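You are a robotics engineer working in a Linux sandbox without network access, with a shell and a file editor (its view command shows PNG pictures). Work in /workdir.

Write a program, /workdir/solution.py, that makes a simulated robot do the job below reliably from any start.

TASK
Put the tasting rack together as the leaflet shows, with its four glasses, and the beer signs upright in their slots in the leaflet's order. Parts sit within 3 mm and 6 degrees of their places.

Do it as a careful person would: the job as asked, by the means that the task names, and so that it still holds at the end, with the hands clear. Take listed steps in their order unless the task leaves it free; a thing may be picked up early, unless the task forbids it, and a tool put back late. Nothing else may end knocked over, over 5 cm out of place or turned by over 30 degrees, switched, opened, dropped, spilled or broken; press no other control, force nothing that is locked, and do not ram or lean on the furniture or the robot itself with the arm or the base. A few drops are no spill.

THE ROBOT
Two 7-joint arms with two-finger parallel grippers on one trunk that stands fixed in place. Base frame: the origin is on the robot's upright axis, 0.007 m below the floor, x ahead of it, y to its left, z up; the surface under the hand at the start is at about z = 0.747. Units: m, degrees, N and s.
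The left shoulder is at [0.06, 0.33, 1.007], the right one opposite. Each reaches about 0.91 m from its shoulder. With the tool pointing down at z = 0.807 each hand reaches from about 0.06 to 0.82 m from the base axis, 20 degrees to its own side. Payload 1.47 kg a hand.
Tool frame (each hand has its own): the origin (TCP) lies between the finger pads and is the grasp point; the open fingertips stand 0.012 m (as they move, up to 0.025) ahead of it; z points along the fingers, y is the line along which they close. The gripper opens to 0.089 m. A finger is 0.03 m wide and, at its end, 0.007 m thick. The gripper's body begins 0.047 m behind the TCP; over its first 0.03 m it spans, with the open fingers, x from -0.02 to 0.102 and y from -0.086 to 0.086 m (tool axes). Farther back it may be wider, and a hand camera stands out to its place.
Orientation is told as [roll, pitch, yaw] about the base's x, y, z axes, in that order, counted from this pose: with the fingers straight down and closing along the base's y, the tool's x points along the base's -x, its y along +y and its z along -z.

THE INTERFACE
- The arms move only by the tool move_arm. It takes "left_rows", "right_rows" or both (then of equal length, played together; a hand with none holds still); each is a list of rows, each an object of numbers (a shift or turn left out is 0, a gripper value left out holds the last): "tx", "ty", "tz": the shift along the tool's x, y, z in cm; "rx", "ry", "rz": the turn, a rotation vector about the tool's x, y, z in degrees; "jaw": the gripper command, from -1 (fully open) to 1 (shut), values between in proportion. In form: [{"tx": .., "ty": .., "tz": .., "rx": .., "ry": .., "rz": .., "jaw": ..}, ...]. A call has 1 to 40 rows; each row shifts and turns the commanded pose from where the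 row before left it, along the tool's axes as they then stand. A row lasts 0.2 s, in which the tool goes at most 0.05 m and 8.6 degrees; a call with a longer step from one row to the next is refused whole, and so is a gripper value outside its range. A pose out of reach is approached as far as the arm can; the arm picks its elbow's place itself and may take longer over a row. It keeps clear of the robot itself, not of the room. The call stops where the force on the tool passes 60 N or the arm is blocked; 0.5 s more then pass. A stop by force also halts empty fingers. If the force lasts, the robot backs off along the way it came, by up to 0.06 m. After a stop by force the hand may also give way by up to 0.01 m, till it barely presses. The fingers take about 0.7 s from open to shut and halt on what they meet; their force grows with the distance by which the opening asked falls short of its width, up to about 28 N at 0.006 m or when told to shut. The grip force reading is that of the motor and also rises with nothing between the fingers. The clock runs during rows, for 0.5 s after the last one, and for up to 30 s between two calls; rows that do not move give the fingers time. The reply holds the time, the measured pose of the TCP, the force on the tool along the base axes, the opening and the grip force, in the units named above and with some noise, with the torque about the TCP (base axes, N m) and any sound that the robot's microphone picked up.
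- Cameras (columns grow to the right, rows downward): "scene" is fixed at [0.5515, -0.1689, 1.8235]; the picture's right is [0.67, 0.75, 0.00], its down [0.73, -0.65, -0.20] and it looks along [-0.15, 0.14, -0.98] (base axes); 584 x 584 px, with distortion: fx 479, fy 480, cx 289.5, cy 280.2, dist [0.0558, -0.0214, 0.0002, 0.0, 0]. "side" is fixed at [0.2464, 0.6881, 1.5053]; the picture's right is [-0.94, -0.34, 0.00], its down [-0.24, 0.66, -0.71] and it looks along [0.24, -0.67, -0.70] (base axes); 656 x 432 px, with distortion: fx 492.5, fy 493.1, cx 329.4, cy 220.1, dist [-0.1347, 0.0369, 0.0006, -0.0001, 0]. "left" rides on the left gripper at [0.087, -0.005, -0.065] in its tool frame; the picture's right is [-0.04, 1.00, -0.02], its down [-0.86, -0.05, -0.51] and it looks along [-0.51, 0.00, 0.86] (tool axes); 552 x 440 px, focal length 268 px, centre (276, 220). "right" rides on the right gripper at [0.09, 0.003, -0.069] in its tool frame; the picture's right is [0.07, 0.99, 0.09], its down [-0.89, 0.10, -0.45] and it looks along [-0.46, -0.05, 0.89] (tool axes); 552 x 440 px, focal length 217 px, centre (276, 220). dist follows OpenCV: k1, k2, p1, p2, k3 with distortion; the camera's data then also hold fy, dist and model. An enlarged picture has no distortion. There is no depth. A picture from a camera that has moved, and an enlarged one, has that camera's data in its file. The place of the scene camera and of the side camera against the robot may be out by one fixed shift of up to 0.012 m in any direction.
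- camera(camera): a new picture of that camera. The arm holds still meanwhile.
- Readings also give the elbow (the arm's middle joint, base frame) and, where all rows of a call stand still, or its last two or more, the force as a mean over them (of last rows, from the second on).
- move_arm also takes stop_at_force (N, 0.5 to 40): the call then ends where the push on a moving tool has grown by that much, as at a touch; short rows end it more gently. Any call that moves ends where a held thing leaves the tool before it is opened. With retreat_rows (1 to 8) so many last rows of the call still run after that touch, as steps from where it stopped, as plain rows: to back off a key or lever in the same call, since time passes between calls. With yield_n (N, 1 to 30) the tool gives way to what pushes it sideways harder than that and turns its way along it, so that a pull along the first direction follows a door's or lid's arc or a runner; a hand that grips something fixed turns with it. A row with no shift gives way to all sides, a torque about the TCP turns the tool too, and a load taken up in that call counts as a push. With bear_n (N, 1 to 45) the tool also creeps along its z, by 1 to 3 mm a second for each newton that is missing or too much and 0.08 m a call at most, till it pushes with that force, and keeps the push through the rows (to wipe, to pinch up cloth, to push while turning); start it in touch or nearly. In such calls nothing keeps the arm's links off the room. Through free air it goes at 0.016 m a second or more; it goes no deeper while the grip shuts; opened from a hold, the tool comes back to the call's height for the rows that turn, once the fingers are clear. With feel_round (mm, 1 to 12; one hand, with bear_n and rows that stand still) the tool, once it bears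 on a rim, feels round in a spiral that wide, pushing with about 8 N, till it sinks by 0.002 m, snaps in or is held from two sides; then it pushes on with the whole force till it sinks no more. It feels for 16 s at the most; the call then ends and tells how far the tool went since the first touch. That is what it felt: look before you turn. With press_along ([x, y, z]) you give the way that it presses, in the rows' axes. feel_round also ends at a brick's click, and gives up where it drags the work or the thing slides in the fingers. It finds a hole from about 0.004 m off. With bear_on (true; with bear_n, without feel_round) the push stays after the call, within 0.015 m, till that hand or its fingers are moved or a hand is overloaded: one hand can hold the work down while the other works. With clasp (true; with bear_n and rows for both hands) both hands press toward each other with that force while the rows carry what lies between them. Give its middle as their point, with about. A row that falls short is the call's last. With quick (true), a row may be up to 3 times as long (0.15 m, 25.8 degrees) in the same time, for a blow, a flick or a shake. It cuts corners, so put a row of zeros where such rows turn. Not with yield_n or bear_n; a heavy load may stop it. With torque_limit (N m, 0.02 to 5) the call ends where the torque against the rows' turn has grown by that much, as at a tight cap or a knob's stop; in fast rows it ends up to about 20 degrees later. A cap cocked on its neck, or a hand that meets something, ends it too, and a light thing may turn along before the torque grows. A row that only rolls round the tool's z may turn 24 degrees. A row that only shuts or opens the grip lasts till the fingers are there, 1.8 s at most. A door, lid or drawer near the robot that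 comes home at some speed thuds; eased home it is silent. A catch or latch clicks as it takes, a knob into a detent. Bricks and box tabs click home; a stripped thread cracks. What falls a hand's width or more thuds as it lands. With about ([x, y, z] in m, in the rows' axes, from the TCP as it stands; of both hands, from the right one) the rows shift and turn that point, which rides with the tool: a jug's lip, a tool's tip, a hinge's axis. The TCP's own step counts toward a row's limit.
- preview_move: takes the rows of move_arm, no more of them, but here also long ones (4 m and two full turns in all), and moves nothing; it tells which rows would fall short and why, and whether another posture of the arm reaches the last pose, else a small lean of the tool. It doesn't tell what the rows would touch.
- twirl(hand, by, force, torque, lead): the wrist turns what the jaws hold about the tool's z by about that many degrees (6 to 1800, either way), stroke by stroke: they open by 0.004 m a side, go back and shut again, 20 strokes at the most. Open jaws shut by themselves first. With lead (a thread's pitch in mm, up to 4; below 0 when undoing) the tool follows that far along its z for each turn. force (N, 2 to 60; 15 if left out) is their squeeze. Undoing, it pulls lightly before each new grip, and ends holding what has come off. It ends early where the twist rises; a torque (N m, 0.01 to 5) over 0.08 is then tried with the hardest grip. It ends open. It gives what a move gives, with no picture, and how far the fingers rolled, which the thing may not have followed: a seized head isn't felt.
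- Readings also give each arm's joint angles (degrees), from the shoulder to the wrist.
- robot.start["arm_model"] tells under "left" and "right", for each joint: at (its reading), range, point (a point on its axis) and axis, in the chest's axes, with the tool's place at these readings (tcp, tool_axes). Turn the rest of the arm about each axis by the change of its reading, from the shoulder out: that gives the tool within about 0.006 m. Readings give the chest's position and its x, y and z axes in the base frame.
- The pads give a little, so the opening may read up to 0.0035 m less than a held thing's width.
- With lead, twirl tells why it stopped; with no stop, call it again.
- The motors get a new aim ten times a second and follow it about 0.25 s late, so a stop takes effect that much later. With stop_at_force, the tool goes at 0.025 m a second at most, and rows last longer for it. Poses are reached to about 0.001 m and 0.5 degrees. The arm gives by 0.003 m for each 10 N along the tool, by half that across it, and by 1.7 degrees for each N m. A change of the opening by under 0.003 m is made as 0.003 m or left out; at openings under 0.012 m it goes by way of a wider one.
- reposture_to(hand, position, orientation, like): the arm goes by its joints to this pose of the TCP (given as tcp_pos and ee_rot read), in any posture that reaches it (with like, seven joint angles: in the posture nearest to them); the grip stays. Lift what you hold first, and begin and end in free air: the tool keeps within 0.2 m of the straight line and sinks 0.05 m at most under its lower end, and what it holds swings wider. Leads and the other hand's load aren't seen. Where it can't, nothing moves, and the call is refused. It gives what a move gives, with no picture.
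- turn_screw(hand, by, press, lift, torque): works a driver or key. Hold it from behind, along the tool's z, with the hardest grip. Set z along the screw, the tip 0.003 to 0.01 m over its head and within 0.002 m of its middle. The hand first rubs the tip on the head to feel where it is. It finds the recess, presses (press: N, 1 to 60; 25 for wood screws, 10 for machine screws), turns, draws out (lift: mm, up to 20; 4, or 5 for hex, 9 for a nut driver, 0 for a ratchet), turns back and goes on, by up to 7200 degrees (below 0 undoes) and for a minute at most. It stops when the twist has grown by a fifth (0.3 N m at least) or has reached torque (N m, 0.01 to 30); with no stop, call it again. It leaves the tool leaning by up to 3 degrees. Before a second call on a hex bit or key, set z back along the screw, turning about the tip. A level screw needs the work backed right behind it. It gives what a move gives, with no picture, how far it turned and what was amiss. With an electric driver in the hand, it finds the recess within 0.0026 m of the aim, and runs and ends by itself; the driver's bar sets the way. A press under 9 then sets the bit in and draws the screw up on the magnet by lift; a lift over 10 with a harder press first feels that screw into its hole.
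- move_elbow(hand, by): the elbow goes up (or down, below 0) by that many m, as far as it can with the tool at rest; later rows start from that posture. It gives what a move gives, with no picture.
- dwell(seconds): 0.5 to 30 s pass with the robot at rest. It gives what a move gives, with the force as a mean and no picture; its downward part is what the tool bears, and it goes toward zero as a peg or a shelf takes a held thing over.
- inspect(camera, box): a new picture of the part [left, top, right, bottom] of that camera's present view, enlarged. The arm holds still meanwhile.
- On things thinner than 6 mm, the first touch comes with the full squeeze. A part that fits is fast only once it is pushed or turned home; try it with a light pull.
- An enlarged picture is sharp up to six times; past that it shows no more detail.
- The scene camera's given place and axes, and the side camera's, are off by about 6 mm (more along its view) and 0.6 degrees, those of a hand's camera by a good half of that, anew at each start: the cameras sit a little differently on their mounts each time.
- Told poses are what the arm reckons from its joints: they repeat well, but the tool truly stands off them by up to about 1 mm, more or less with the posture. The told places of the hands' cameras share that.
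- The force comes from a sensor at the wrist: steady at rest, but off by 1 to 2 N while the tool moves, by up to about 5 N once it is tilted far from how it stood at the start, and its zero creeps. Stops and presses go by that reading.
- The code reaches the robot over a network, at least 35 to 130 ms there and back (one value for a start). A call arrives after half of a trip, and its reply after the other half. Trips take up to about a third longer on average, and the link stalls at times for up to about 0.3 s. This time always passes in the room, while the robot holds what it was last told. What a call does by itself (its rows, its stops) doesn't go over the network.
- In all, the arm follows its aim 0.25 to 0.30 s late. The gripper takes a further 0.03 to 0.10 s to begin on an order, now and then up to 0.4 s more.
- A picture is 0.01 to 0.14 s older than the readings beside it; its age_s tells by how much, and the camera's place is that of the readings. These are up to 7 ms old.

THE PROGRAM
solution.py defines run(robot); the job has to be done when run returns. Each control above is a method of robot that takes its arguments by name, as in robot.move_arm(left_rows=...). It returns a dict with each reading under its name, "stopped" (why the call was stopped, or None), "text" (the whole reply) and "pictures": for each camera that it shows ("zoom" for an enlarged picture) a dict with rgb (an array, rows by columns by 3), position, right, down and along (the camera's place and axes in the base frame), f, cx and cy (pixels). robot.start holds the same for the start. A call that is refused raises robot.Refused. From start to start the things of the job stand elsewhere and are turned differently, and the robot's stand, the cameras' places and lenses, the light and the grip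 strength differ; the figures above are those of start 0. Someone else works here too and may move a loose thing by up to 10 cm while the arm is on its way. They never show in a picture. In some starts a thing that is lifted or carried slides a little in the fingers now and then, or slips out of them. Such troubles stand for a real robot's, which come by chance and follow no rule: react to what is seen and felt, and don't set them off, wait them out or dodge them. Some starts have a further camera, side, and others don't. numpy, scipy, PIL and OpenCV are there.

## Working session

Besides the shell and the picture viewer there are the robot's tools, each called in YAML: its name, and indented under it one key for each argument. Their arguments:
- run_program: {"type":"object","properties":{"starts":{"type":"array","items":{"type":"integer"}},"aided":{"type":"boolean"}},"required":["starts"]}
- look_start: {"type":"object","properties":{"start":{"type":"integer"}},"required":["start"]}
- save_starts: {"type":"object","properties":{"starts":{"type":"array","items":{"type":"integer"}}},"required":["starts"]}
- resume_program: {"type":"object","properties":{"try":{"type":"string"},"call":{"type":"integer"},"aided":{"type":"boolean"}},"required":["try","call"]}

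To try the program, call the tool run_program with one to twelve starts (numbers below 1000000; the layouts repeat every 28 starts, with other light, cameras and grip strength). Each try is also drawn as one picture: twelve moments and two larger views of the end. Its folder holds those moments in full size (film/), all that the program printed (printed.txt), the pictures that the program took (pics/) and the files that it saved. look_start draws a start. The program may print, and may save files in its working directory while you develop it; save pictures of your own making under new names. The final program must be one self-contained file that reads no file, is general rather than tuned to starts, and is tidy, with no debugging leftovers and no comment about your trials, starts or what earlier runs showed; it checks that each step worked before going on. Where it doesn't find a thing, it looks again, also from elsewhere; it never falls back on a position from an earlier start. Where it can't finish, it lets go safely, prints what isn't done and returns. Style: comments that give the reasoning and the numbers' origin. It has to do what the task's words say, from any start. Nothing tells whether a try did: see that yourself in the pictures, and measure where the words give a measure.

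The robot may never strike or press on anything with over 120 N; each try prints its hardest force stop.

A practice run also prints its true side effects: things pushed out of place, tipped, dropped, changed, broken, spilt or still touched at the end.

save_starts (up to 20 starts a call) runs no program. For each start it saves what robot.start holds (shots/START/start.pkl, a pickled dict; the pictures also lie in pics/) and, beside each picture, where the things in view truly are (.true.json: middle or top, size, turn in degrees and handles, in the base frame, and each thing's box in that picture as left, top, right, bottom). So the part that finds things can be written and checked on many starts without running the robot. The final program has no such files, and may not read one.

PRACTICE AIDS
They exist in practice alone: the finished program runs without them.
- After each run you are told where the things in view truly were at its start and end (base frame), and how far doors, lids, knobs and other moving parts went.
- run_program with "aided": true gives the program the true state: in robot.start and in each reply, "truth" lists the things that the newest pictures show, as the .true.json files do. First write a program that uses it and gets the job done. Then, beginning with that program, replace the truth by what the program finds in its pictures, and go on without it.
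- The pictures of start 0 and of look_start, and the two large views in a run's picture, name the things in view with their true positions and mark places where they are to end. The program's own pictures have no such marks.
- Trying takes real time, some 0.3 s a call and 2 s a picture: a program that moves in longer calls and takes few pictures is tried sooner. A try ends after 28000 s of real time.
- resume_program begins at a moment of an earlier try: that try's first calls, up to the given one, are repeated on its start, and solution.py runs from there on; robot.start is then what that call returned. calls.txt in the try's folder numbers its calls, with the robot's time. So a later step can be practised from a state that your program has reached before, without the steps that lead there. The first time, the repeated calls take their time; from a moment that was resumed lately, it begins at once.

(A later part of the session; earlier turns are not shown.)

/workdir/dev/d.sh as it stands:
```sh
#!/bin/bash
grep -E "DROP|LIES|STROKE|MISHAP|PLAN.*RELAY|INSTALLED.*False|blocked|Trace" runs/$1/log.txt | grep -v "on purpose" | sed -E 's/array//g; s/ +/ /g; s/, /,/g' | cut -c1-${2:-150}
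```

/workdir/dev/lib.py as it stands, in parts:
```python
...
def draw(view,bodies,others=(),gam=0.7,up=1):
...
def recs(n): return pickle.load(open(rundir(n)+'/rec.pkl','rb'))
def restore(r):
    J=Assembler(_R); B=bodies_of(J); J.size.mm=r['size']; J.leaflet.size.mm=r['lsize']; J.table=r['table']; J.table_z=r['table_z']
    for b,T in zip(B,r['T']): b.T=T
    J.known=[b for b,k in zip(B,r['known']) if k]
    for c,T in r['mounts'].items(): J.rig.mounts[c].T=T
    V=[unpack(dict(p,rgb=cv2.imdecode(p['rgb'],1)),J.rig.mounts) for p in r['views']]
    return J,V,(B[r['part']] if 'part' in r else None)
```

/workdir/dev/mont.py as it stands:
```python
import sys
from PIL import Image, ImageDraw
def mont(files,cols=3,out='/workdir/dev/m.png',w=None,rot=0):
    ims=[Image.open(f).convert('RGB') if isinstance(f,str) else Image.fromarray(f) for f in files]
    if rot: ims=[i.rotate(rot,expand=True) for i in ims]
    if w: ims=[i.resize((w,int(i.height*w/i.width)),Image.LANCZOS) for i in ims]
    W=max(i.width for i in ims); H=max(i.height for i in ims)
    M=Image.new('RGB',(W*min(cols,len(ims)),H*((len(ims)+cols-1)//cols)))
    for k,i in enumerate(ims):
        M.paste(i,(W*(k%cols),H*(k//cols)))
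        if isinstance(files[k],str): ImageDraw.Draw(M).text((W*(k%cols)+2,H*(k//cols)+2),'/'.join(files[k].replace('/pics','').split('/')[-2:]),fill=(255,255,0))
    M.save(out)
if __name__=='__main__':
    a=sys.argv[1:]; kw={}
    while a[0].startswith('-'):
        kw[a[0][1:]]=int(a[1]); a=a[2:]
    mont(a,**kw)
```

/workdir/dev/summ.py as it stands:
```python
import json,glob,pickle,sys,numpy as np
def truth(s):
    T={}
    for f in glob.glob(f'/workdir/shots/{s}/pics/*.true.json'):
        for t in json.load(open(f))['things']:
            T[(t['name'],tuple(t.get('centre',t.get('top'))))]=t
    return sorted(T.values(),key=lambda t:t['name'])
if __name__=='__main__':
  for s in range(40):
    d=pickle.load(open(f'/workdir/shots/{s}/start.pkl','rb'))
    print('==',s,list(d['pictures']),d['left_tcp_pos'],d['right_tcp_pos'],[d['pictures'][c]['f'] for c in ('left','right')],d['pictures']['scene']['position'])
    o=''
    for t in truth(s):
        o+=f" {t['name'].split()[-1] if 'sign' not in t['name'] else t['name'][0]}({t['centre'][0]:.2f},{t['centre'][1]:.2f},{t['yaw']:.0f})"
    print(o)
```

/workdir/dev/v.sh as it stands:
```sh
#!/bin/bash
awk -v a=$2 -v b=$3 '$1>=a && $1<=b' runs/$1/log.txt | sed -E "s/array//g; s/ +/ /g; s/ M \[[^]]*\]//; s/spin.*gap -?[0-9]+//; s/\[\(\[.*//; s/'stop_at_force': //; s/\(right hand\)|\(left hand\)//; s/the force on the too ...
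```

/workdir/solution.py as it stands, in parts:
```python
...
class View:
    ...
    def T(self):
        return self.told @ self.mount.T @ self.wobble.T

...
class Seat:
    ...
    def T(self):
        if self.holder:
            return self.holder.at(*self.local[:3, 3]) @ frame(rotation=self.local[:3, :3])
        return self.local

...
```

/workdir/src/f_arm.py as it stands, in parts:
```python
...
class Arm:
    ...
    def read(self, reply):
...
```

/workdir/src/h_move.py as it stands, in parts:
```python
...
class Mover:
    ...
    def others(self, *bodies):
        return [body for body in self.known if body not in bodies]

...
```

```bash
cd /workdir && for s in 281 282 287 288 289 291; do echo $s; dev/d.sh 035_start$s 90 | grep -v "PLAN" | cut -d' ' -f2,4- | sed 's/MISHAP //' | tr '\n' '|'; echo; done
```

```text
281
176 DROP 3 [ 3. 3. 19.]|197 LIES#68 [-115. -23. 2.] [-0. 1. -0.]|199 LIES#70 [-115. -23. 2.] [-0. 1. -0.]|201 LIES#72 [-115. -23. 2.] [-0. 1. -0.]|201 STROKE dig out|219 LIES#77 [-115. -23. 2.] [-0. 1. -0.]|233 LIES#80 [-135. -151. -16.] [-0. 1. -0.]|239 the fingers met something on their way to the sign|247 LIES#83 [-135. -151. -16.] [0. 1. 0.]|253 the fingers met something on their way to the sign|260 LIES#86 [-135. -151. -16.] [0. 1. 0.]|266 the fingers met something on their way to the sign|273 LIES#89 [-135. -151. -16.] [0. 1. 0.]|279 the fingers met something on their way to the sign|286 LIES#92 [-135. -151. -16.] [0. 1. 0.]|292 the fingers met something on their way to the sign|299 LIES#95 [-135. -151. -16.] [0. 1. 0.]|305 the fingers met something on their way to the sign|312 LIES#98 [-135. -151. -16.] [0. 1. 0.]|318 the fingers met something on their way to the sign|325 LIES#101 [-135. -151. -16.] [0. 1. 0.]|325 no place for the right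 hand to wait|328 LIES#103 [-135. -151. -16.] [0. 1. 0.]|334 the fingers met something on their way to the sign|341 LIES#106 [-135. -151. -16.] [0. 1. 0.]|347 the fingers met something on their way to the sign|354 LIES#109 [-135. -151. -16.] [0. 1. 0.]|360 the fingers met something on their way to the sign|379 INSTALLED False|390 DROP 0 [-3. 4. 17.]|433 LIES#131 [92. -9. 2.] [ 0. -1. -0.]|433 STROKE left axis [ 0. 0.57 -0.82] y [0. 0.82 0.57] way [ 25. -43. 0.]|447 LIES#134 [107. -43. 2.] [-0. -1. -0.]|462 LIES#137 [344. -18. -16.] [-0. -1. -0.]|493 DROP 2 [ 2. 4. 15.]|516 LIES#155 [37. -5. 22.] [1. 0.1 0.1]|516 no hand can bring the sign to its place|537 LIES#164 [-22. -16. 2.] [-0. 1. -0.]|537 STROKE right axis [ 0. 0.57 -0.82] y [-0. -0.82 -0.57] way [-25. -43. 0.]|551 LIES#167 [-38. -49. 3.] [-0. 1. -0.]|565 LIES#170 [-279. -242. -16.] [-0. 1. -0.]|597 DROP 1 [ 0. 6. 12.]|623 LIES#189 [ 46. -18. 3.] [-0. 1. -0.]|623 STROKE left axis [ 0. 0. -1.] y [-1. 0. 0.] way [ -0. -50. 0.]|642 LIES#196 [ 45. -75. -7.] [-0. 0.9 0.5]|660 end of the drop test|
282
182 DROP 0 [ 2. 6. 19.]|203 LIES#70 [114. -45. 3.] [-0. -1. 0.]|253 DROP 2 [-1. 6. 27.]|301 LIES#95 [-44. -12. 3.] [ 0. 1. -0.]|301 STROKE right axis [ 0. 0. -1.] y [-1. 0. 0.] way [ -0. -50. 0.]|320 LIES#102 [-43. -80. -16.] [ 0. 1. -0.]|334 LIES#105 [ 202. -141. -17.] [-0. 1. 0.]|365 DROP 1 [-2. 7. 14.]|431 LIES#131 [ 67. -37. 17.] [-0. 0.2 -1. ]|431 STROKE left axis [ 0. 0. -1.] y [-1. 0. 0.] way [ -0. -50. 0.]|438 LIES#133 [ 66. -32. 20.] [ 0. 0.5 -0.9]|438 STROKE left axis [-0.26 0. -0.97] y [-0. -1. 0.] way [ -0. -50. 0.]|475 LIES#144 [ 69. -48. 21.] [0. 0.4 0.9]|475 STROKE left axis [ 0. 0. -1.] y [-1. 0. 0.] way [-30. -18. 0.]|481 LIES#146 [ 70. -48. 20.] [0. 0.5 0.9]|481 STROKE left axis [ 0. 0. -1.] y [0.87 0.5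 0. ] way [-25. -43. 0.]|499 LIES#154 [ 51. -49. 3.] [ 0. 1. -0.]|505 the fingers met something on their way to the sign|513 LIES#157 [ 52. -49. 2.] [ 0. 1. -0.]|528 LIES#160 [ 202. -141. -17.] [-0. 1. 0.]|556 DROP 3 [ 3. 7. 27.]|576 LIES#176 [-115. -46. 3.] [-0. -1. 0.]|611 end of the drop test|
287
199 DROP 2 [ 3. 5. 22.]|242 LIES#79 [ 51. -10. 4.] [ 0. 1. -0.]|294 LIES#96 [ 51. -11. 2.] [0. 1. 0.]|300 LIES#98 [ 50. -10. 1.] [0. 1. 0.]|300 STROKE dig out|321 LIES#103 [ 50. -11. 3.] [ 0. 1. -0.]|380 the sign slipped out of the fingers|399 LIES#125 [498. 37. 24.] [ 1. -0. -0.]|416 the sign is not where it should be|427 the left arm stopped: stopped in row 1 (right hand): the held thing left t|469 DROP 1 [-2. 4. 27.]|508 LIES#156 [-42. -19. 22.] [ 0. -0.3 1. ]|508 STROKE right axis [ 0.29 0.5 -0.82] y [0.41 0.71 0.57] way [-25. -43. 0.]|533 LIES#164 [-65. -49. 2.] [-0. -1. 0.]|533 STROKE left axis [ 0.22 -0.13 -0.97] y [-0.5 -0.87 0. ] way [-17. -30. 0.]|533 no place for the right hand to wait|536 LIES#166 [-65. -49. 2.] [-0. -1. 0.]|536 STROKE left axis [ 0.22 -0.13 -0.97] y [-0.5 -0.87 0. ] way [-17. -30. 0.]|536 no place for the right hand to wait|539 LIES#168 [-65. -49. 2.] [-0. -1. 0.]|539 STROKE left axis [ 0.22 -0.13 -0.97] y [-0.5 -0.87 0. ] way [-17. -30. 0.]|539 no place for the right hand to wait|539 STROKE dig out|544 the paddle is not where it was|572 LIES#175 [-53. -35. 2.] [-0. -1. 0.]|587 LIES#178 [ 246. -116. -14.] [ 0. -1. 0.]|600 no free way for the right hand|608 LIES#181 [ 246. -117. -16.] [ 0. -1. -0.]|677 DROP 3 [-1. 6. 28.]|717 LIES#213 [105. -19. 22.] [-0. 0.3 1. ]|717 STROKE left axis [ 0. 0.77 -0.64] y [-0. -0.64 -0.77] way [ 18. -30. 0.]|748 no hand can bring the sign to its place|750 no hand can bring the sign to its place|752 no hand can bring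 the sign to its place|752 STROKE dig out|782 LIES#235 [106. 7. 3.] [-0. 1. -0.]|798 LIES#238 [ 239. -120. 22.] [ 1. 0. -0.]|813 the sign is not where it should be|820 LIES#243 [ 241. -120. 5.] [ 1. -0. -0.]|884 DROP 0 [-2. 5. 10.]|940 LIES#278 [-104. -15. 2.] [ 0. 1. -0.]|940 STROKE left axis [ 0. 0. -1.] y [ 1. -0. 0.] way [-25. -43. 0.]|971 LIES#289 [-126. -50. 3.] [-0. 1. -0.]|980 the sign slipped out of the fingers|2050 [-129. -54. 2.] [-0. 1. -0.]|2115 [-235. -129. -17.] [-0. 1. -0.]|2213 end of the drop test|
288
180 DROP 2 [ 3. 4. 28.]|319 the sign cannot be found|451 the sign cannot be found|504 LIES#142 [-26. -31. 21.] [-0.9 -0.5 -0. ]|504 STROKE dig out|522 LIES#147 [-25. -30. 21.] [-0.9 -0.5 -0. ]|537 LIES#150 [-64. 153. 5.] [-1. 0. -0.]|605 DROP 3 [ 3. 6. 29.]|752 LIES#206 [-79. -5. 12.] [-0.2 0.1 1. ]|752 no hand can bring the sign to its place|755 LIES#208 [-79. -5. 12.] [-0.2 0.1 1. ]|755 no hand can bring the sign to its place|757 LIES#210 [-79. -5. 13.] [-0.2 0.1 1. ]|757 no hand can bring the sign to its place|757 STROKE dig out|838 LIES#234 [145. -17. 24.] [-1. 0. -0.]|852 LIES#237 [226. 109. 5.] [-1. 0. -0.]|916 DROP 0 [-2. 6. 13.]|938 LIES#265 [-80. -12. 3.] [-0. 1. 0.]|938 STROKE right axis [ 0. 0.77 -0.64] y [0. 0.64 0.77] way [-25. -43. 0.]|948 LIES#267 [-106. -52. 3.] [ 0. 1. -0.]|948 no place for the right hand to wait|952 LIES#269 [-106. -52. 3.] [ 0. 1. -0.]|966 LIES#272 [414. 129. -16.] [-0. 1. -0.]|2166 1 [-3. 3. 24.]|2205 [-43. -75. -6.] [-0. 0.9 -0.5]|2263 [-64. 151. -14.] [-0. 1. 0.]|2316 end of the drop test|
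289
188 DROP 2 [-1. 7. 25.]|215 LIES#70 [37. -2. 2.] [ 0. 1. -0.]|217 LIES#72 [37. -2. 2.] [ 0. 1. -0.]|219 LIES#74 [37. -2. 2.] [-0. 1. 0.]|219 STROKE dig out|237 LIES#79 [37. -2. 3.] [-0. 1. -0.]|302 DROP 3 [-3. 3. 10.]|329 LIES#107 [100. -8. 2.] [-0. 1. 0.]|329 STROKE left axis [ 0. 0.77 -0.64] y [-0. -0.64 -0.77] way [ -0. -50. 0.]|341 LIES#109 [100. -56. 3.] [-0. 1. -0.]|355 LIES#112 [-334. -2. -17.] [ 0. 1. -0.]|388 DROP 1 [-1. 7. 17.]|418 LIES#130 [-28. -14. 3.] [ 0. -1. -0.]|418 STROKE left axis [ 0. 0. -1.] y [1. 0. 0.] way [ -0. -50. 0.]|437 LIES#137 [-28. -69. -5.] [-0. -0.8 0.6]|486 DROP 0 [ 2. 4. 21.]|512 LIES#159 [-96. -15. 3.] [-0. 1. -0.]|512 STROKE left axis [ 0. 0. -1.] y [ 1. -0. 0.] way [-17. -30. 0.]|523 LIES#161 [-113. -42. 2.] [ 0. 1. -0.]|537 LIES#164 [-335. -1. -16.] [0. 1. 0.]|576 end of the drop test|
291
184 DROP 1 [ 2. 6. 15.]|216 LIES#72 [-50. -23. 2.] [-0. 1. -0.]|224 LIES#75 [-49. -22. 3.] [-0. 1. -0.]|227 LIES#77 [-49. -22. 3.] [-0. 1. -0.]|227 STROKE dig out|245 LIES#82 [-49. -22. 3.] [0. 1. 0.]|260 LIES#85 [ -38. -152. 5.] [ 1. -0. -0.]|270 the fingers met something on their way to the sign|279 LIES#88 [ -39. -152. 5.] [1. 0. 0.]|283 the fingers met something on their way to the sign|289 LIES#91 [ -39. -152. 5.] [1. 0. 0.]|293 the fingers met something on their way to the sign|299 LIES#94 [ -38. -152. 5.] [1. 0. 0.]|303 the fingers met something on their way to the sign|309 LIES#97 [ -39. -152. 5.] [1. 0. 0.]|313 the fingers met something on their way to the sign|319 LIES#100 [ -39. -152. 5.] [1. 0. 0.]|323 the fingers met something on their way to the sign|329 LIES#103 [ -39. -152. 5.] [1. 0. 0.]|333 the fingers met something on their way to the sign|339 LIES#106 [ -39. -152. 5.] [1. 0. 0.]|343 the fingers met something on their way to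 the sign|349 LIES#109 [ -39. -152. 4.] [1. 0. 0.]|353 the fingers met something on their way to the sign|359 LIES#112 [ -39. -152. 4.] [1. 0. 0.]|363 the fingers met something on their way to the sign|369 LIES#115 [ -39. -152. 4.] [1. 0. 0.]|373 the fingers met something on their way to the sign|393 INSTALLED False|402 DROP 3 [-2. 5. 12.]|422 LIES#132 [ 81. -22. 3.] [-0. -1. 0.]|422 STROKE right axis [-0. 0.34 -0.94] y [-0. 0.94 0.34] way [ 25. -43. 0.]|442 LIES#139 [103. -78. -6.] [ 0.1 -0.9 0.4]|470 DROP 0 [-3. 3. 25.]|499 LIES#156 [ -51. -110. -16.] [0. 1. 0.]|515 LIES#159 [ 64. -148. -16.] [ 0. 1. -0.]|543 DROP 2 [-3. 5. 29.]|568 LIES#175 [ 29. -83. -15.] [ 0. -1. 0.]|583 LIES#178 [334. -83. -16.] [-0. -1. -0.]|601 end of the drop test|
```

```bash
cd /workdir && dev/v.sh 035_start281 233 239 150; dev/v.sh 035_start281 240 360 130 | grep -E "PLAN|\{3\}" | head -8; echo; dev/v.sh 035_start291 260 270 150 | grep -v repost;  dev/v.sh 035_start291 271 373 130 | grep -E "PLAN|\{6\}" | head -6; echo;  dev/v.sh 035_start287 508 546 150 | grep -vE "guess|resting|lettering|fallen|repost"
```

```text
 233 451 measure#79 sign [-0. 0.3 -0. 0.1 0.2 -0.1] [('r:1.00/108')] [-0.4 -0.1 -0.9]
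 233 451 SITS sign [ 0.3 -0.1 -1.2 0.1 0.2 -0.1] False
 233 451 LIES#80 [-135. -151. -16.] [-0. 1. -0.]
 233 451 PLAN sign 6.53 right w47 (270, -36, 0) [ 0. 22. 31.] from [ 0.579 -0.142 0.742] to [ 0.362 -0.265 0.758] block 
 234 460 l 10 [0.4 0.25 1.019] e [-0.2 -0.4 0.3] w88.7 F [ 0.4 0.1 -0.1]  
 235 464 r 17 [ 0.557 -0.119 0.81 ] e [ 0.3 -0.3 -0.5] w88.7 F [ 0.7 -0.2 0. ]  
 236 464 measure#81 sign [-0.3 -0.1 0.1 -0. -0. -0. ] [('r:1.00/42')] [-0.2 0.1 -1. ]
 237 467 r 4 [ 0.557 -0.12 0.81 ] e [ 0.5 -0.1 -0.4] w56.8 F [ 0.7 -0.2 0. ]  
 238 470 r 18 [ 0.558 -0.12 0.776] e [ 15.1 -0.2 -10.6] w56.8 F [ 0.6 -0.4 0.3]  {3} stopped in row 14 : changed by as much as was asked; the commande
 239 471 r 1 [ 0.558 -0.12 0.777] e [-0.1 0.1 0. ] w56.8 F [ 0.8 -0.6 -0.3]  
 239 471 MISHAP the fingers met something on their way to the sign
 247 481 PLAN sign 7.01 right w47 (270, -36, 0) [ 0. 22. 31.] from [ 0.579 -0.142 0.742] to [ 0.362 -0.265 0.758] block 
 252 497 r 18 [ 0.558 -0.12 0.775] e [ 14.7 -0.5 -10.2] w56.8 F [ 0.8 -1. -0.1]  {3} stopped in row 14 : changed by as much as was
 260 506 PLAN sign 7.37 right w47 (270, -36, 0) [ 0. 22. 31.] from [ 0.579 -0.142 0.742] to [ 0.362 -0.265 0.758] block 
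 265 523 r 18 [ 0.558 -0.119 0.775] e [ 14.4 -0.7 -10. ] w56.8 F [ 0.6 -0.8 0.4]  {3} stopped in row 14 : changed by as much as wa
 273 532 PLAN sign 7.75 right w47 (270, -36, 0) [ 0. 22. 31.] from [ 0.579 -0.142 0.742] to [ 0.362 -0.265 0.758] block 
 278 548 r 18 [ 0.558 -0.12 0.774] e [14.1 0.3 -9.6] w56.8 F [ 0.7 -1.1 -0.2]  {3} stopped in row 15 : changed by as much as was a
 286 558 PLAN sign 8.17 right w47 (270, -36, 0) [ 0. 22. 31.] from [ 0.579 -0.142 0.742] to [ 0.362 -0.265 0.758] block 
 291 587 r 18 [ 0.558 -0.119 0.775] e [ 14.4 -0.8 -10.1] w56.8 F [ 1. -0.9 0.4]  {3} stopped in row 14 : changed by as much as was

 260 493 measure#84 sign [-0.4 -0.1 1. 0.2 -0.2 -0.4] [('l:1.00/89')] [ 0.1 -0.5 0. ]
 260 493 SITS sign [-0.1 -0.3 1.2 0.4 -0.2 0. ] False
 260 493 LIES#85 [ -38. -152. 5.] [ 1. -0. -0.]
 260 493 PLAN sign 5.11 right w5 (180, -36, 0) [15. -0. 34.] from [0.419 0.127 0.766] to [ 0.519 -0.243 0.761] block 
 263 501 l 17 [0.377 0.288 1.075] e [ 0.2 -0.2 -0.2] w88.9 F [-0.4 0.4 -0.5]  
 264 505 r 15 [0.519 0.027 0.921] e [-0.2 -0.3 -0.3] w88.9 F [0.3 0.7 0.1]  
 267 511 r 16 [0.443 0.104 0.825] e [-0. -0.4 0.4] w88.9 F [ 0.4 0.6 -0.1]  
 268 511 measure#86 sign [ 0. -0.2 -0. 0.1 0. -0.1] [('r:1.00/22')] [ 0.2 -0.4 0.1]
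 269 512 r 4 [0.442 0.104 0.826] e [ 1.1 -0.3 0.4] w20.6 F [ 0.4 0.5 -0.4]  
 270 515 r 12 [0.443 0.105 0.789] e [ 7.2 0.5 -4.8] w20.6 F [0.4 0.3 0.8]  {6} stopped in row 12 : changed by as much as was asked; the commanded pose
 270 515 MISHAP the fingers met something on their way to the sign
 279 524 PLAN sign 5.44 right w5 (180, -36, 0) [15. -0. 34.] from [0.419 0.128 0.766] to [ 0.519 -0.243 0.761] block 
 283 533 r 12 [0.445 0.104 0.788] e [ 5.3 0.5 -5.5] w20.6 F [0.5 0.6 0.8]  {6} stopped in row 12 : changed by as much as was asked
 289 538 PLAN sign 5.84 right w5 (180, -36, 0) [15. -0. 34.] from [0.42 0.128 0.765] to [ 0.519 -0.243 0.761] block 
 293 547 r 12 [0.443 0.104 0.788] e [ 6. 0.5 -5.1] w20.3 F [0.3 0.2 1.2]  {6} stopped in row 12 : changed by as much as was asked;
 299 552 PLAN sign 6.24 right w5 (180, -36, 0) [15. -0. 34.] from [0.42 0.128 0.765] to [ 0.519 -0.243 0.761] block 
 303 565 r 12 [0.444 0.104 0.788] e [ 5.8 0.9 -5.1] w20.6 F [0.5 0.1 0.7]  {6} stopped in row 12 : changed by as much as was asked

 508 904 LIES#156 [-42. -19. 22.] [ 0. -0.3 1. ]
 508 904 STROKE right axis [ 0.29 0.5 -0.82] y [0.41 0.71 0.57] way [-25. -43. 0.]
 509 918 l 16 [0.4 0.471 1.016] e [-0.4 -0.5 0.7] w89.0 F [ 0.2 0.1 -0.1]  
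 510 924 r 27 [0.46 0.223 0.848] e [-0. 0.7 -0.5] w0.0 F [-1.5 1.2 0.7]  
 511 928 r 15 [0.498 0.208 0.79 ] e [-0.7 0.9 1.3] w0.0 F [-1.4 0.6 0.9]  {5} 
 512 930 r 5 [0.498 0.209 0.78 ] e [ 0.5 1. -1.4] w0.0 F [-1.7 0.7 1.4]  {3} stopped in row 5 : changed by as much as was asked; the commanded pose no
 513 934 r 19 [0.452 0.226 0.78 ] e [-0.3 2.2 -1.8] w0.0 F [-0.1 0.2 4.4]  {15} 
 514 936 r 8 [0.412 0.24 0.835] e [-0.4 -1.5 -0.4] w0.0 F [-1.5 1.1 0.5]  
 515 938 r 3 [0.413 0.24 0.835] e [ 0.6 -0.4 0.1] w89.0 F [-1.3 1. 0.7]  
 516 940 l 7 [0.501 0.349 1.018] e [ 0.9 -0.6 -1. ] w89.0 F [ 0.2 -0.1 -0.2]  
 520 946 l 21 [0.533 0.295 0.936] e [ 0.3 -0.8 0.2] w89.0 F [ 0.3 0. -0.1]  
 529 946 FOUND sign [0.469 0.222 0.755] [ 0. -1. -0.] [ 0.6 -0.5 0. ]
 530 960 l 11 [0.5 0.249 1.016] e [0. 0.6 0.3] w89.0 F [ 0.4 -0.1 -0.2]  
 533 960 LIES#164 [-65. -49. 2.] [-0. -1. 0.]
 533 960 STROKE left axis [ 0.22 -0.13 -0.97] y [-0.5 -0.87 0. ] way [-17. -30. 0.]
 533 960 MISHAP no place for the right hand to wait
 536 960 FOUND sign [0.469 0.222 0.755] [-0. -1. 0.] [ 0.6 -0.5 0.3]
 536 960 LIES#166 [-65. -49. 2.] [-0. -1. 0.]
 536 960 STROKE left axis [ 0.22 -0.13 -0.97] y [-0.5 -0.87 0. ] way [-17. -30. 0.]
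 536 960 MISHAP no place for the right hand to wait
 539 960 FOUND sign [0.469 0.222 0.755] [-0. -1. 0.] [ 0.6 -0.5 0.1]
 539 960 LIES#168 [-65. -49. 2.] [-0. -1. 0.]
 539 960 STROKE left axis [ 0.22 -0.13 -0.97] y [-0.5 -0.87 0. ] way [-17. -30. 0.]
 539 960 MISHAP no place for the right hand to wait
 539 960 STROKE dig out
 539 960 PLAN rail 3.62 right w56 (180, 0, 0) [-63. 0. 12.] from [0.554 0.174 0.804] to [ 0.67 -0.267 0.765] None 
 540 1055 l 17 [0.5 0.351 1.016] e [0.8 0.4 0.1] w89.0 F [ 0.2 -0.3 0.2]  
 541 1057 l 6 [0.6 0.35 1.016] e [-0.2 -0.4 0.4] w89.0 F [ 0.2 -0.2 -0.1]  
 542 1061 r 16 [0.565 0.111 0.862] e [-0.8 -0.5 0.4] w89.0 F [-1.5 0.7 1.6]  
 544 1061 MISHAP the paddle is not where it was
 545 1064 l 6 [0.536 0.283 1.037] e [ 0.7 -0.3 -0.1] w89.0 F [ 0.3 0.1 -0.1]  
```

```bash
cd /workdir && cat > dev/probe.py <<'E'
import numpy as np
from scipy.spatial.transform import Rotation
def run(robot):
    r=robot.start
    h=min(('left','right'),key=lambda h:r[h+'_tcp_pos'][2])
    def p(r): print(h,r[h+'_tcp_pos'],r[h+'_ee_rot'],r[h+'_ft_force'],r[h+'_wrist_torque'],r.get('stopped')); return np.r_[r[h+'_ft_force'],r[h+'_wrist_torque']]
    R=Rotation.from_euler('xyz',r[h+'_ee_rot'],degrees=True).as_matrix()@np.diag([-1,1,-1])
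    def row(dz): return dict(zip(('tx','ty','tz'),(R.T@[0,0,dz]).tolist()))
    for c in ('scene','left','right','side'):
        try: robot.camera(camera=c)
        except Exception: pass
    a=p(robot.move_arm(**{h+'_rows':[row(0.4),row(0),row(0)]}))
    b=p(robot.move_arm(**{h+'_rows':[row(-0.4),row(-0.2),row(-0.2),row(0),row(0),row(0)]}))-a
    F,M=R.T@b[:3],R.T@b[3:]; print('tool F',F.round(1),'line through',(np.cross(F,M)/(F@F)*1000).round())
E
cp dev/probe.py solution.py
```

```text
(no output)
```

resume_program:
  try: "035_start291"
  call: 270

```text
start 291: the program ran to its end; ended at 519 s after 6 calls; force stops 0; side effects: rack sign yellow is still touched; picture: runs/036_start291/film.png
truly, at the start (base frame, m): tasting paddle middle [0.544, 0.017, 0.753], turned -103.0 degrees; rack upright middle [0.536, -0.321, 0.781], turned -96.0 degrees; rack upright middle [0.629, -0.333, 0.781], turned 82.0 degrees; glass rail middle [0.715, 0.045, 0.762], turned 61.0 degrees; tasting glass middle [0.749, 0.264, 0.788], turned 130.0 degrees; tasting glass middle [0.547, 0.347, 0.788], turned -112.0 degrees; tasting glass middle [0.46, 0.227, 0.788], turned 25.0 degrees; tasting glass middle [0.65, 0.394, 0.788], turned 5.0 degrees; red beer sign middle [0.616, -0.256, 0.773], turned -98.0 degrees; green beer sign middle [0.52, -0.243, 0.773], turned 82.0 degrees; yellow beer sign middle [0.568, -0.249, 0.773], turned 82.0 degrees; black beer sign middle [0.665, -0.262, 0.773], turned -98.0 degrees; slotted block middle [0.588, -0.285, 0.753], turned -98.0 degrees; wooden rest middle [0.691, 0.036, 0.751], turned -104.0 degrees
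truly, at the end (base frame, m): tasting paddle middle [0.545, 0.017, 0.753], turned -103.0 degrees; rack upright middle [0.604, 0.182, 0.781], turned -103.0 degrees; glass rail middle [0.556, -0.32, 0.767], turned -8.0 degrees; tasting glass middle [0.749, 0.264, 0.788], turned 130.0 degrees; tasting glass middle [0.547, 0.347, 0.788], turned -112.0 degrees; tasting glass middle [0.46, 0.227, 0.788], turned 25.0 degrees; tasting glass middle [0.65, 0.394, 0.788], turned 5.0 degrees; red beer sign middle [0.542, 0.152, 0.773], turned -104.0 degrees; green beer sign middle [0.427, 0.12, 0.766], turned 136.0 degrees; black beer sign middle [0.499, -0.028, 0.773], turned -104.0 degrees; wooden rest middle [0.691, 0.036, 0.751], turned -104.0 degrees; slotted block middle [0.588, -0.285, 0.753], turned -98.0 degrees
right [0.4434, 0.1048, 0.7933] [0.0, 54.1, -44.3] [0.7, 0.6, -0.4] [-0.02, 0.09, 0.12] None
right [0.4435, 0.1048, 0.7876] [0.3, 53.3, -44.1] [0.4, 0.5, 4.3] [-0.33, -0.24, 0.07] None
tool F [ 3.9 -0.3 -2.6] line through [-54.   1. -80.]
```

```bash
cd /workdir && P=runs/036_start291/pics; python3 dev/mont.py -cols 2 -w 560 $(ls $P/*.png | tail -4)
```

```text
(no output)
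```

View /workdir/dev/m.png

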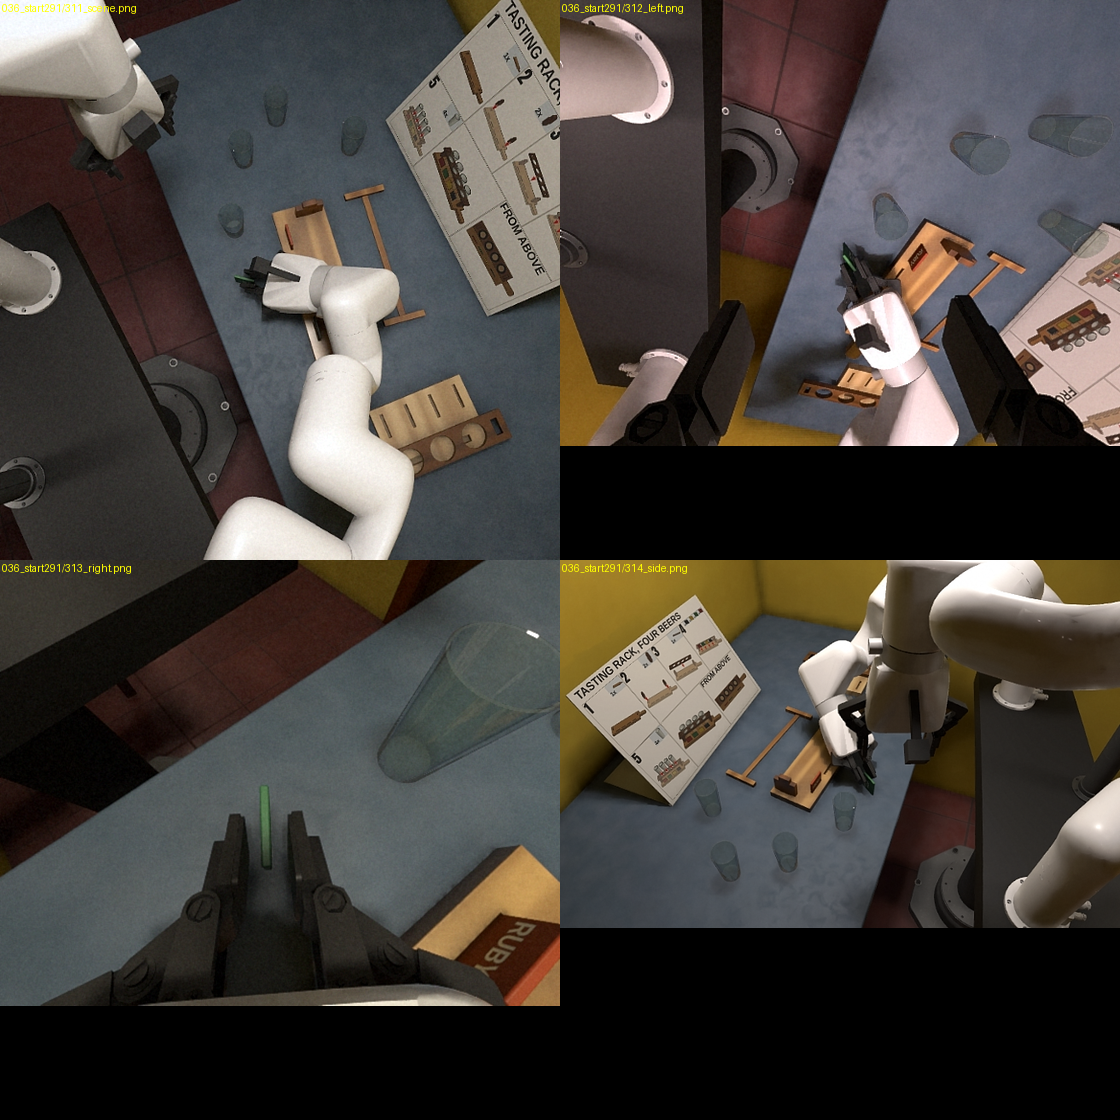

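```bash
cd /workdir && dev/v.sh 035_start287 469 677 150 | grep -E "lettering|PLAN|FOUND|SITS"; grep -n "def lettering_height" -A28 src/e_find.py; grep -h "lettering#" runs/03[045]*/log.txt | awk '{k=FILENAME $1; s[$1" "$2]=s[$1" "$2] sprintf(" %.1f",$4)} END{for(k in s) printf "%s |",s[k]}'
```

```text
 506 904 FOUND sign [0.515 0.208 0.785] [ 0. -0.3 -1. ] [-0.1 -0.8 0.7]
 508 904 lettering#154 -1.4408269862722491
 508 904 lettering#155 -0.3598512004902952
 529 946 FOUND sign [0.469 0.222 0.755] [ 0. -1. -0.] [ 0.6 -0.5 0. ]
 533 960 lettering#161 1.0351807488927451
 533 960 lettering#162 2.815201203548225
 533 960 lettering#163 0.13854110263295227
 536 960 FOUND sign [0.469 0.222 0.755] [-0. -1. 0.] [ 0.6 -0.5 0.3]
 539 960 FOUND sign [0.469 0.222 0.755] [-0. -1. 0.] [ 0.6 -0.5 0.1]
 539 960 PLAN rail 3.62 right w56 (180, 0, 0) [-63. 0. 12.] from [0.554 0.174 0.804] to [ 0.67 -0.267 0.765] None 
 552 1077 FOUND rail [0.54 0.185 0.803] [-0. -0. 1.] [0.2 0.1 0.7]
 552 1077 PLAN rail 4.02 right w56 (180, 0, 0) [-63. 0. 12.] from [0.54 0.185 0.803] to [ 0.67 -0.267 0.765] None 
 568 1110 SITS rail [-0. -0.5 0.4 -0.1 -0.1 -0. ] False
 572 1117 FOUND sign [0.468 0.221 0.756] [-0. -1. 0.] [-0.4 -1. 0.9]
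 572 1117 PLAN sign 17.77 left w40 (270, 126, 90) [-14. -25. 12.] from [0.468 0.221 0.756] to [ 0.458 -0.056 0.739] None RELAY
 587 1177 SITS sign [ 2.2 -1.6 -0.5 0.6 0.3 -0.2] False
 587 1177 PLAN sign 7.34 right w44 (270, 54, 0) [ -0. -24. 25.] from [ 0.456 -0.057 0.74 ] to [ 0.614 -0.216 0.754] block 
 608 1222 FOUND sign [ 0.455 -0.057 0.739] [ 0. -1. -0.] [ 1.1 -1.1 0.7]
 608 1222 PLAN sign 9.33 right w44 (90, -45, 0) [ -0. -24. 28.] from [ 0.455 -0.057 0.739] to [ 0.614 -0.216 0.754] block 
 631 1279 SITS sign [-0.7 0.2 0. 0.4 -0. 0. ] True
 631 1279 PLAN rail 3.44 right w56 (180, 0, 0) [-63. 0. 12.] from [ 0.67 -0.267 0.765] to [0.541 0.185 0.804] paddle 
 649 1314 SITS rail [-0.3 -0.1 0. -0.1 0.4 0.4] True
 649 1314 PLAN sign 4.01 right w44 (270, 0, 0) [ 0. 0. 37.] from [ 0.615 -0.217 0.754] to [0.481 0.206 0.754] paddle 
 667 1344 SITS sign [-0.4 0.4 -0.1 0.3 0.6 0.4] True
 667 1344 PLAN sign 1.76 left w5 (180, 0, 0) [ 0. 0. 45.] from [0.509 0.083 0.753] to [0.509 0.082 0.754] paddle 
339:def lettering_height(view, sign, bodies):
340-    """How far above a sign's middle its lettering lies, weighed by how well the picture shows that.
341-
342-    The lettering is centred on the part that shows in a slot.
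343-    """
344-    box, half = sign.solids()[0]
345-    heights, eye = np.linspace(-0.85, 0.85, 60), apply(inverse(box), view.T[:3, 3])
346-    spots = apply(box, half * [[(x, np.sign(eye[1]), z) for x in np.linspace(-0.8, 0.8, 60)] for z in heights])
347-    face = view.colours(view.project(spots)).sum(-1)
348-    # Along a row of letters the brightness changes quickly, under a shadow slowly.
349-    busy = (face - cv2.blur(face, (15, 1))).std(1)
350-    lettered = heights[busy >= busy.min() + 0.45 * np.ptp(busy)]
351-    free = in_sight(view, spots.reshape(-1, 3), solids_of(bodies))
352-    return np.clip((lettered.min() + lettered.max()) / 2, -0.2, 0.2) * free ** 4 * abs(eye[1]) / norm(eye) ** 3
353-
354-
355-def tints(colours):
356-    """Red against green, green against blue and lightness, each relative to the set's."""
357-    red, green, blue = np.log(colours + 12).T
358-    features = np.c_[red - green, 0.7 * (green - blue), 0.25 * (red + green)]
359-    features -= features.mean(0)
360-    return features / np.linalg.norm(features)
 -1.4 -1.8 | -1.5 -0.7 | 2.4 0.6 | -1.4 -0.4 | -1.4 -0.4 | -0.1 -0.9 -0.1 | 1.6 0.4 | -0.1 -1.7 | 1.6 0.7 | -1.9 -0.3 | -1.5 0.0 | 1.0 2.8 0.1 | 0.5 1.7 | 1.6 0.6 0.0 | -0.0 -0.0 -0.0 | -2.1 -0.9 | 2.5 0.2 0.1 | 2.2 0.8 | 1.9 0.5 | -2.2 -0.2 | 0.1 0.0 0.0 | 2.4 0.9 0.1 | -0.0 -0.3 -0.0 | 0.9 2.1 | -1.0 -1.7 | 0.3 -2.4 | 0.0 0.0 | 0.8 0.4 0.1 | 5.3 1.0 | 2.4 0.8 | 1.4 0.6 | 0.5 -0.5 0.0 | -0.5 -2.4 | 1.7 1.0 | 0.2 0.6 0.0 | 1.9 1.3 | -2.3 -0.6 -0.1 | 1.3 -0.0 | -0.8 -0.3 | 4.6 1.0 | 0.3 0.7 | -1.5 -0.9 -0.1 | 0.0 -0.0 | -0.8 -1.8 | -0.5 -2.5 | -2.1 -0.9 | 2.1 1.0 0.2 | 0.7 2.1 | 0.0 0.0 0.1 | -4.2 -0.9 |
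```

```bash
cd /workdir && dev/v.sh 035_start287 199 462 130 | grep -E "lettering|PLAN|FOUND|SITS|MISHAP"; cat > dev/t27.py <<'E'
exec(open('/workdir/dev/lib.py').read())
R=recs(sys.argv[1]); ims=[]
for k in sys.argv[2:]:
    J,V,p=restore(R[int(k)]); ims+=[draw(v,[p],J.others(p)) for v in V]
mont(ims,4,w=380)
E
grep -n "lettering#" runs/035_start287/log.txt | head -8
```

```text
 240 448 FOUND sign [0.524 0.122 0.757] [-0. 1. 0.] [ 0.7 -0.5 2.1]
 242 448 lettering#77 -0.7900544941880153
 242 448 lettering#78 -0.30685542932308085
 242 448 MISHAP no stroke on purpose
 288 526 FOUND sign [0.547 0.126 0.755] [-0. 1. -0.] [ 0.5 0.3 -0.3]
 294 534 lettering#93 -0.11296976768245137
 294 534 lettering#94 -0.9354761869634196
 294 534 lettering#95 -0.0627457990700913
 294 534 MISHAP no stroke on purpose
 300 542 FOUND sign [0.524 0.123 0.755] [0. 1. 0.] [ 0.8 0.3 -0.3]
 300 542 MISHAP no stroke on purpose
 300 542 PLAN rail 3.65 right w56 (180, 0, 0) [-63. 0. 12.] from [0.556 0.175 0.804] to [ 0.665 -0.269 0.765] None 
 316 575 SITS rail [ 1.5 -0.3 0.4 0.1 -0.1 0.3] False
 321 583 FOUND sign [0.523 0.122 0.756] [ 0. 1. -0.] [-0.7 -0.5 1.4]
 321 583 PLAN sign 9.96 left w44 (90, 54, 0) [ 0. 24. 25.] from [0.523 0.122 0.756] to [ 0.43 -0.028 0.745] None RELAY
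 336 629 SITS sign [-0.9 0.5 -0.8 0.3 0.2 -0.4] False
 336 629 PLAN sign 1.26 right w5 (0, 0, 0) [ 0. 0. 39.] from [ 0.43 -0.029 0.744] to [ 0.609 -0.22 0.754] block 
 353 657 SITS sign [-0.4 -0.5 0.5 -0.2 0.2 0. ] True
 353 657 PLAN rail 3.41 right w56 (180, 0, 0) [-63. 0. 12.] from [ 0.667 -0.269 0.765] to [0.555 0.175 0.804] paddle 
 370 687 SITS rail [-0.5 0.7 0.1 -0.1 0.3 0.3] True
 370 687 PLAN sign 2.14 right w5 (0, 0, 0) [ 0. 0. 45.] from [ 0.61 -0.221 0.754] to [0.508 0.135 0.754] paddle 
 380 708 MISHAP the sign slipped out of the fingers
 395 722 FOUND sign [ 0.644 -0.268 0.777] [-1. -0. 0.] [ 2. -3.9 1.8]
 399 732 lettering#122 0.4855099161633028
 399 732 lettering#123 -0.5379995544446307
 399 732 lettering#124 0.03585035128966426
 399 732 PLAN sign 7.85 right w5 (180, -36, 0) [15. -0. 34.] from [ 0.656 -0.289 0.776] to [ 0.61 -0.22 0.754] block RELAY
 416 769 MISHAP the sign is not where it should be
 419 771 FOUND sign [ 0.617 -0.219 0.754] [-0. -0. 1.] [ 2.5 -3.3 1.7]
 419 771 PLAN sign 2.38 right w5 (180, 0, 0) [ 0. 0. 45.] from [ 0.617 -0.219 0.754] to [0.508 0.135 0.754] paddle 
 427 786 MISHAP the left arm stopped: stopped in row 1 : the held thing left the tool; the commanded pose is now the measured one
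 436 796 FOUND sign [ 0.617 -0.22 0.754] [-0. 0. 1.] [ 2.5 -2.9 1.6]
 436 796 PLAN sign 4.02 right w5 (0, 0, 0) [ 0. 0. 45.] from [ 0.617 -0.22 0.754] to [0.508 0.135 0.754] paddle 
 458 835 SITS sign [ 0.2 0.1 0.1 0.1 -0.1 -0.1] True
 458 835 PLAN sign 2.01 left w5 (0, 0, 0) [ 0. 0. 45.] from [0.497 0.197 0.753] to [0.497 0.197 0.754] paddle 
254: 242   448 lettering#77 -0.7900544941880153
255: 242   448 lettering#78 -0.30685542932308085
292: 294   534 lettering#93 -0.11296976768245137
293: 294   534 lettering#94 -0.9354761869634196
294: 294   534 lettering#95 -0.0627457990700913
408: 399   732 lettering#122 0.4855099161633028
409: 399   732 lettering#123 -0.5379995544446307
410: 399   732 lettering#124 0.03585035128966426
```

```bash
cd /workdir && ls src dev bak && wc -l src/* && cat dev/build.sh && cat dev/ed.py
```

```text
bak:
k_plan_old.py
solution_019.py
solution_031.py
src1
src2
src3
src4
src5
src6

dev:
balls.py
base.py
build.sh
d.sh
dbg.py
dims.py
drop.py
ed.py
ik.py
l.sh
leaflets.pkl
lib.py
m.png
m2.png
mont.py
probe.py
rect.py
s.py
summ.py
t1.py
t10.py
t11.py
t12.py
t13.py
t14.py
t15.py
t16.py
t17.py
t18.py
t19.py
t2.py
t20.py
t21.py
t22.py
t23.py
t24.py
t25.py
t26.py
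t27.py
t3.py
t4.py
t5.py
t6.py
t7.py
t8.py
t9.py
top.py
under.py
unused.py
v.py
v.sh
x1.py
x2.py
x3.py

src:
a_geom.py
b_shapes.py
c_fit.py
d_body.py
e_find.py
f_arm.py
g_rig.py
h_move.py
i_parts.py
j_survey.py
k_plan.py
l_job.py
   102 src/a_geom.py
   204 src/b_shapes.py
   306 src/c_fit.py
   112 src/d_body.py
   360 src/e_find.py
   169 src/f_arm.py
    53 src/g_rig.py
   189 src/h_move.py
   217 src/i_parts.py
   414 src/j_survey.py
   188 src/k_plan.py
   322 src/l_job.py
  2636 total
#!/bin/bash
# usage: dev/build.sh [extra files appended]
cd /workdir; cat src/[a-z]_*.py "$@" > solution.py; python3 -m py_compile solution.py && wc -l solution.py
def sub(name,*pairs):
    import glob
    p=glob.glob(f'/workdir/src/{name}_*.py')[0] if len(name)==1 else name
    s=open(p).read()
    for a,b in zip(pairs[::2],pairs[1::2]):
        if isinstance(a,tuple):
            i=s.index(a[0]); j=s.index(a[1],i+1) if a[1] else len(s); s=s[:i]+b+s[j:]
        else:
            assert s.count(a)==1,(name,s.count(a),a); s=s.replace(a,b)
    open(p,'w').write(s)
```

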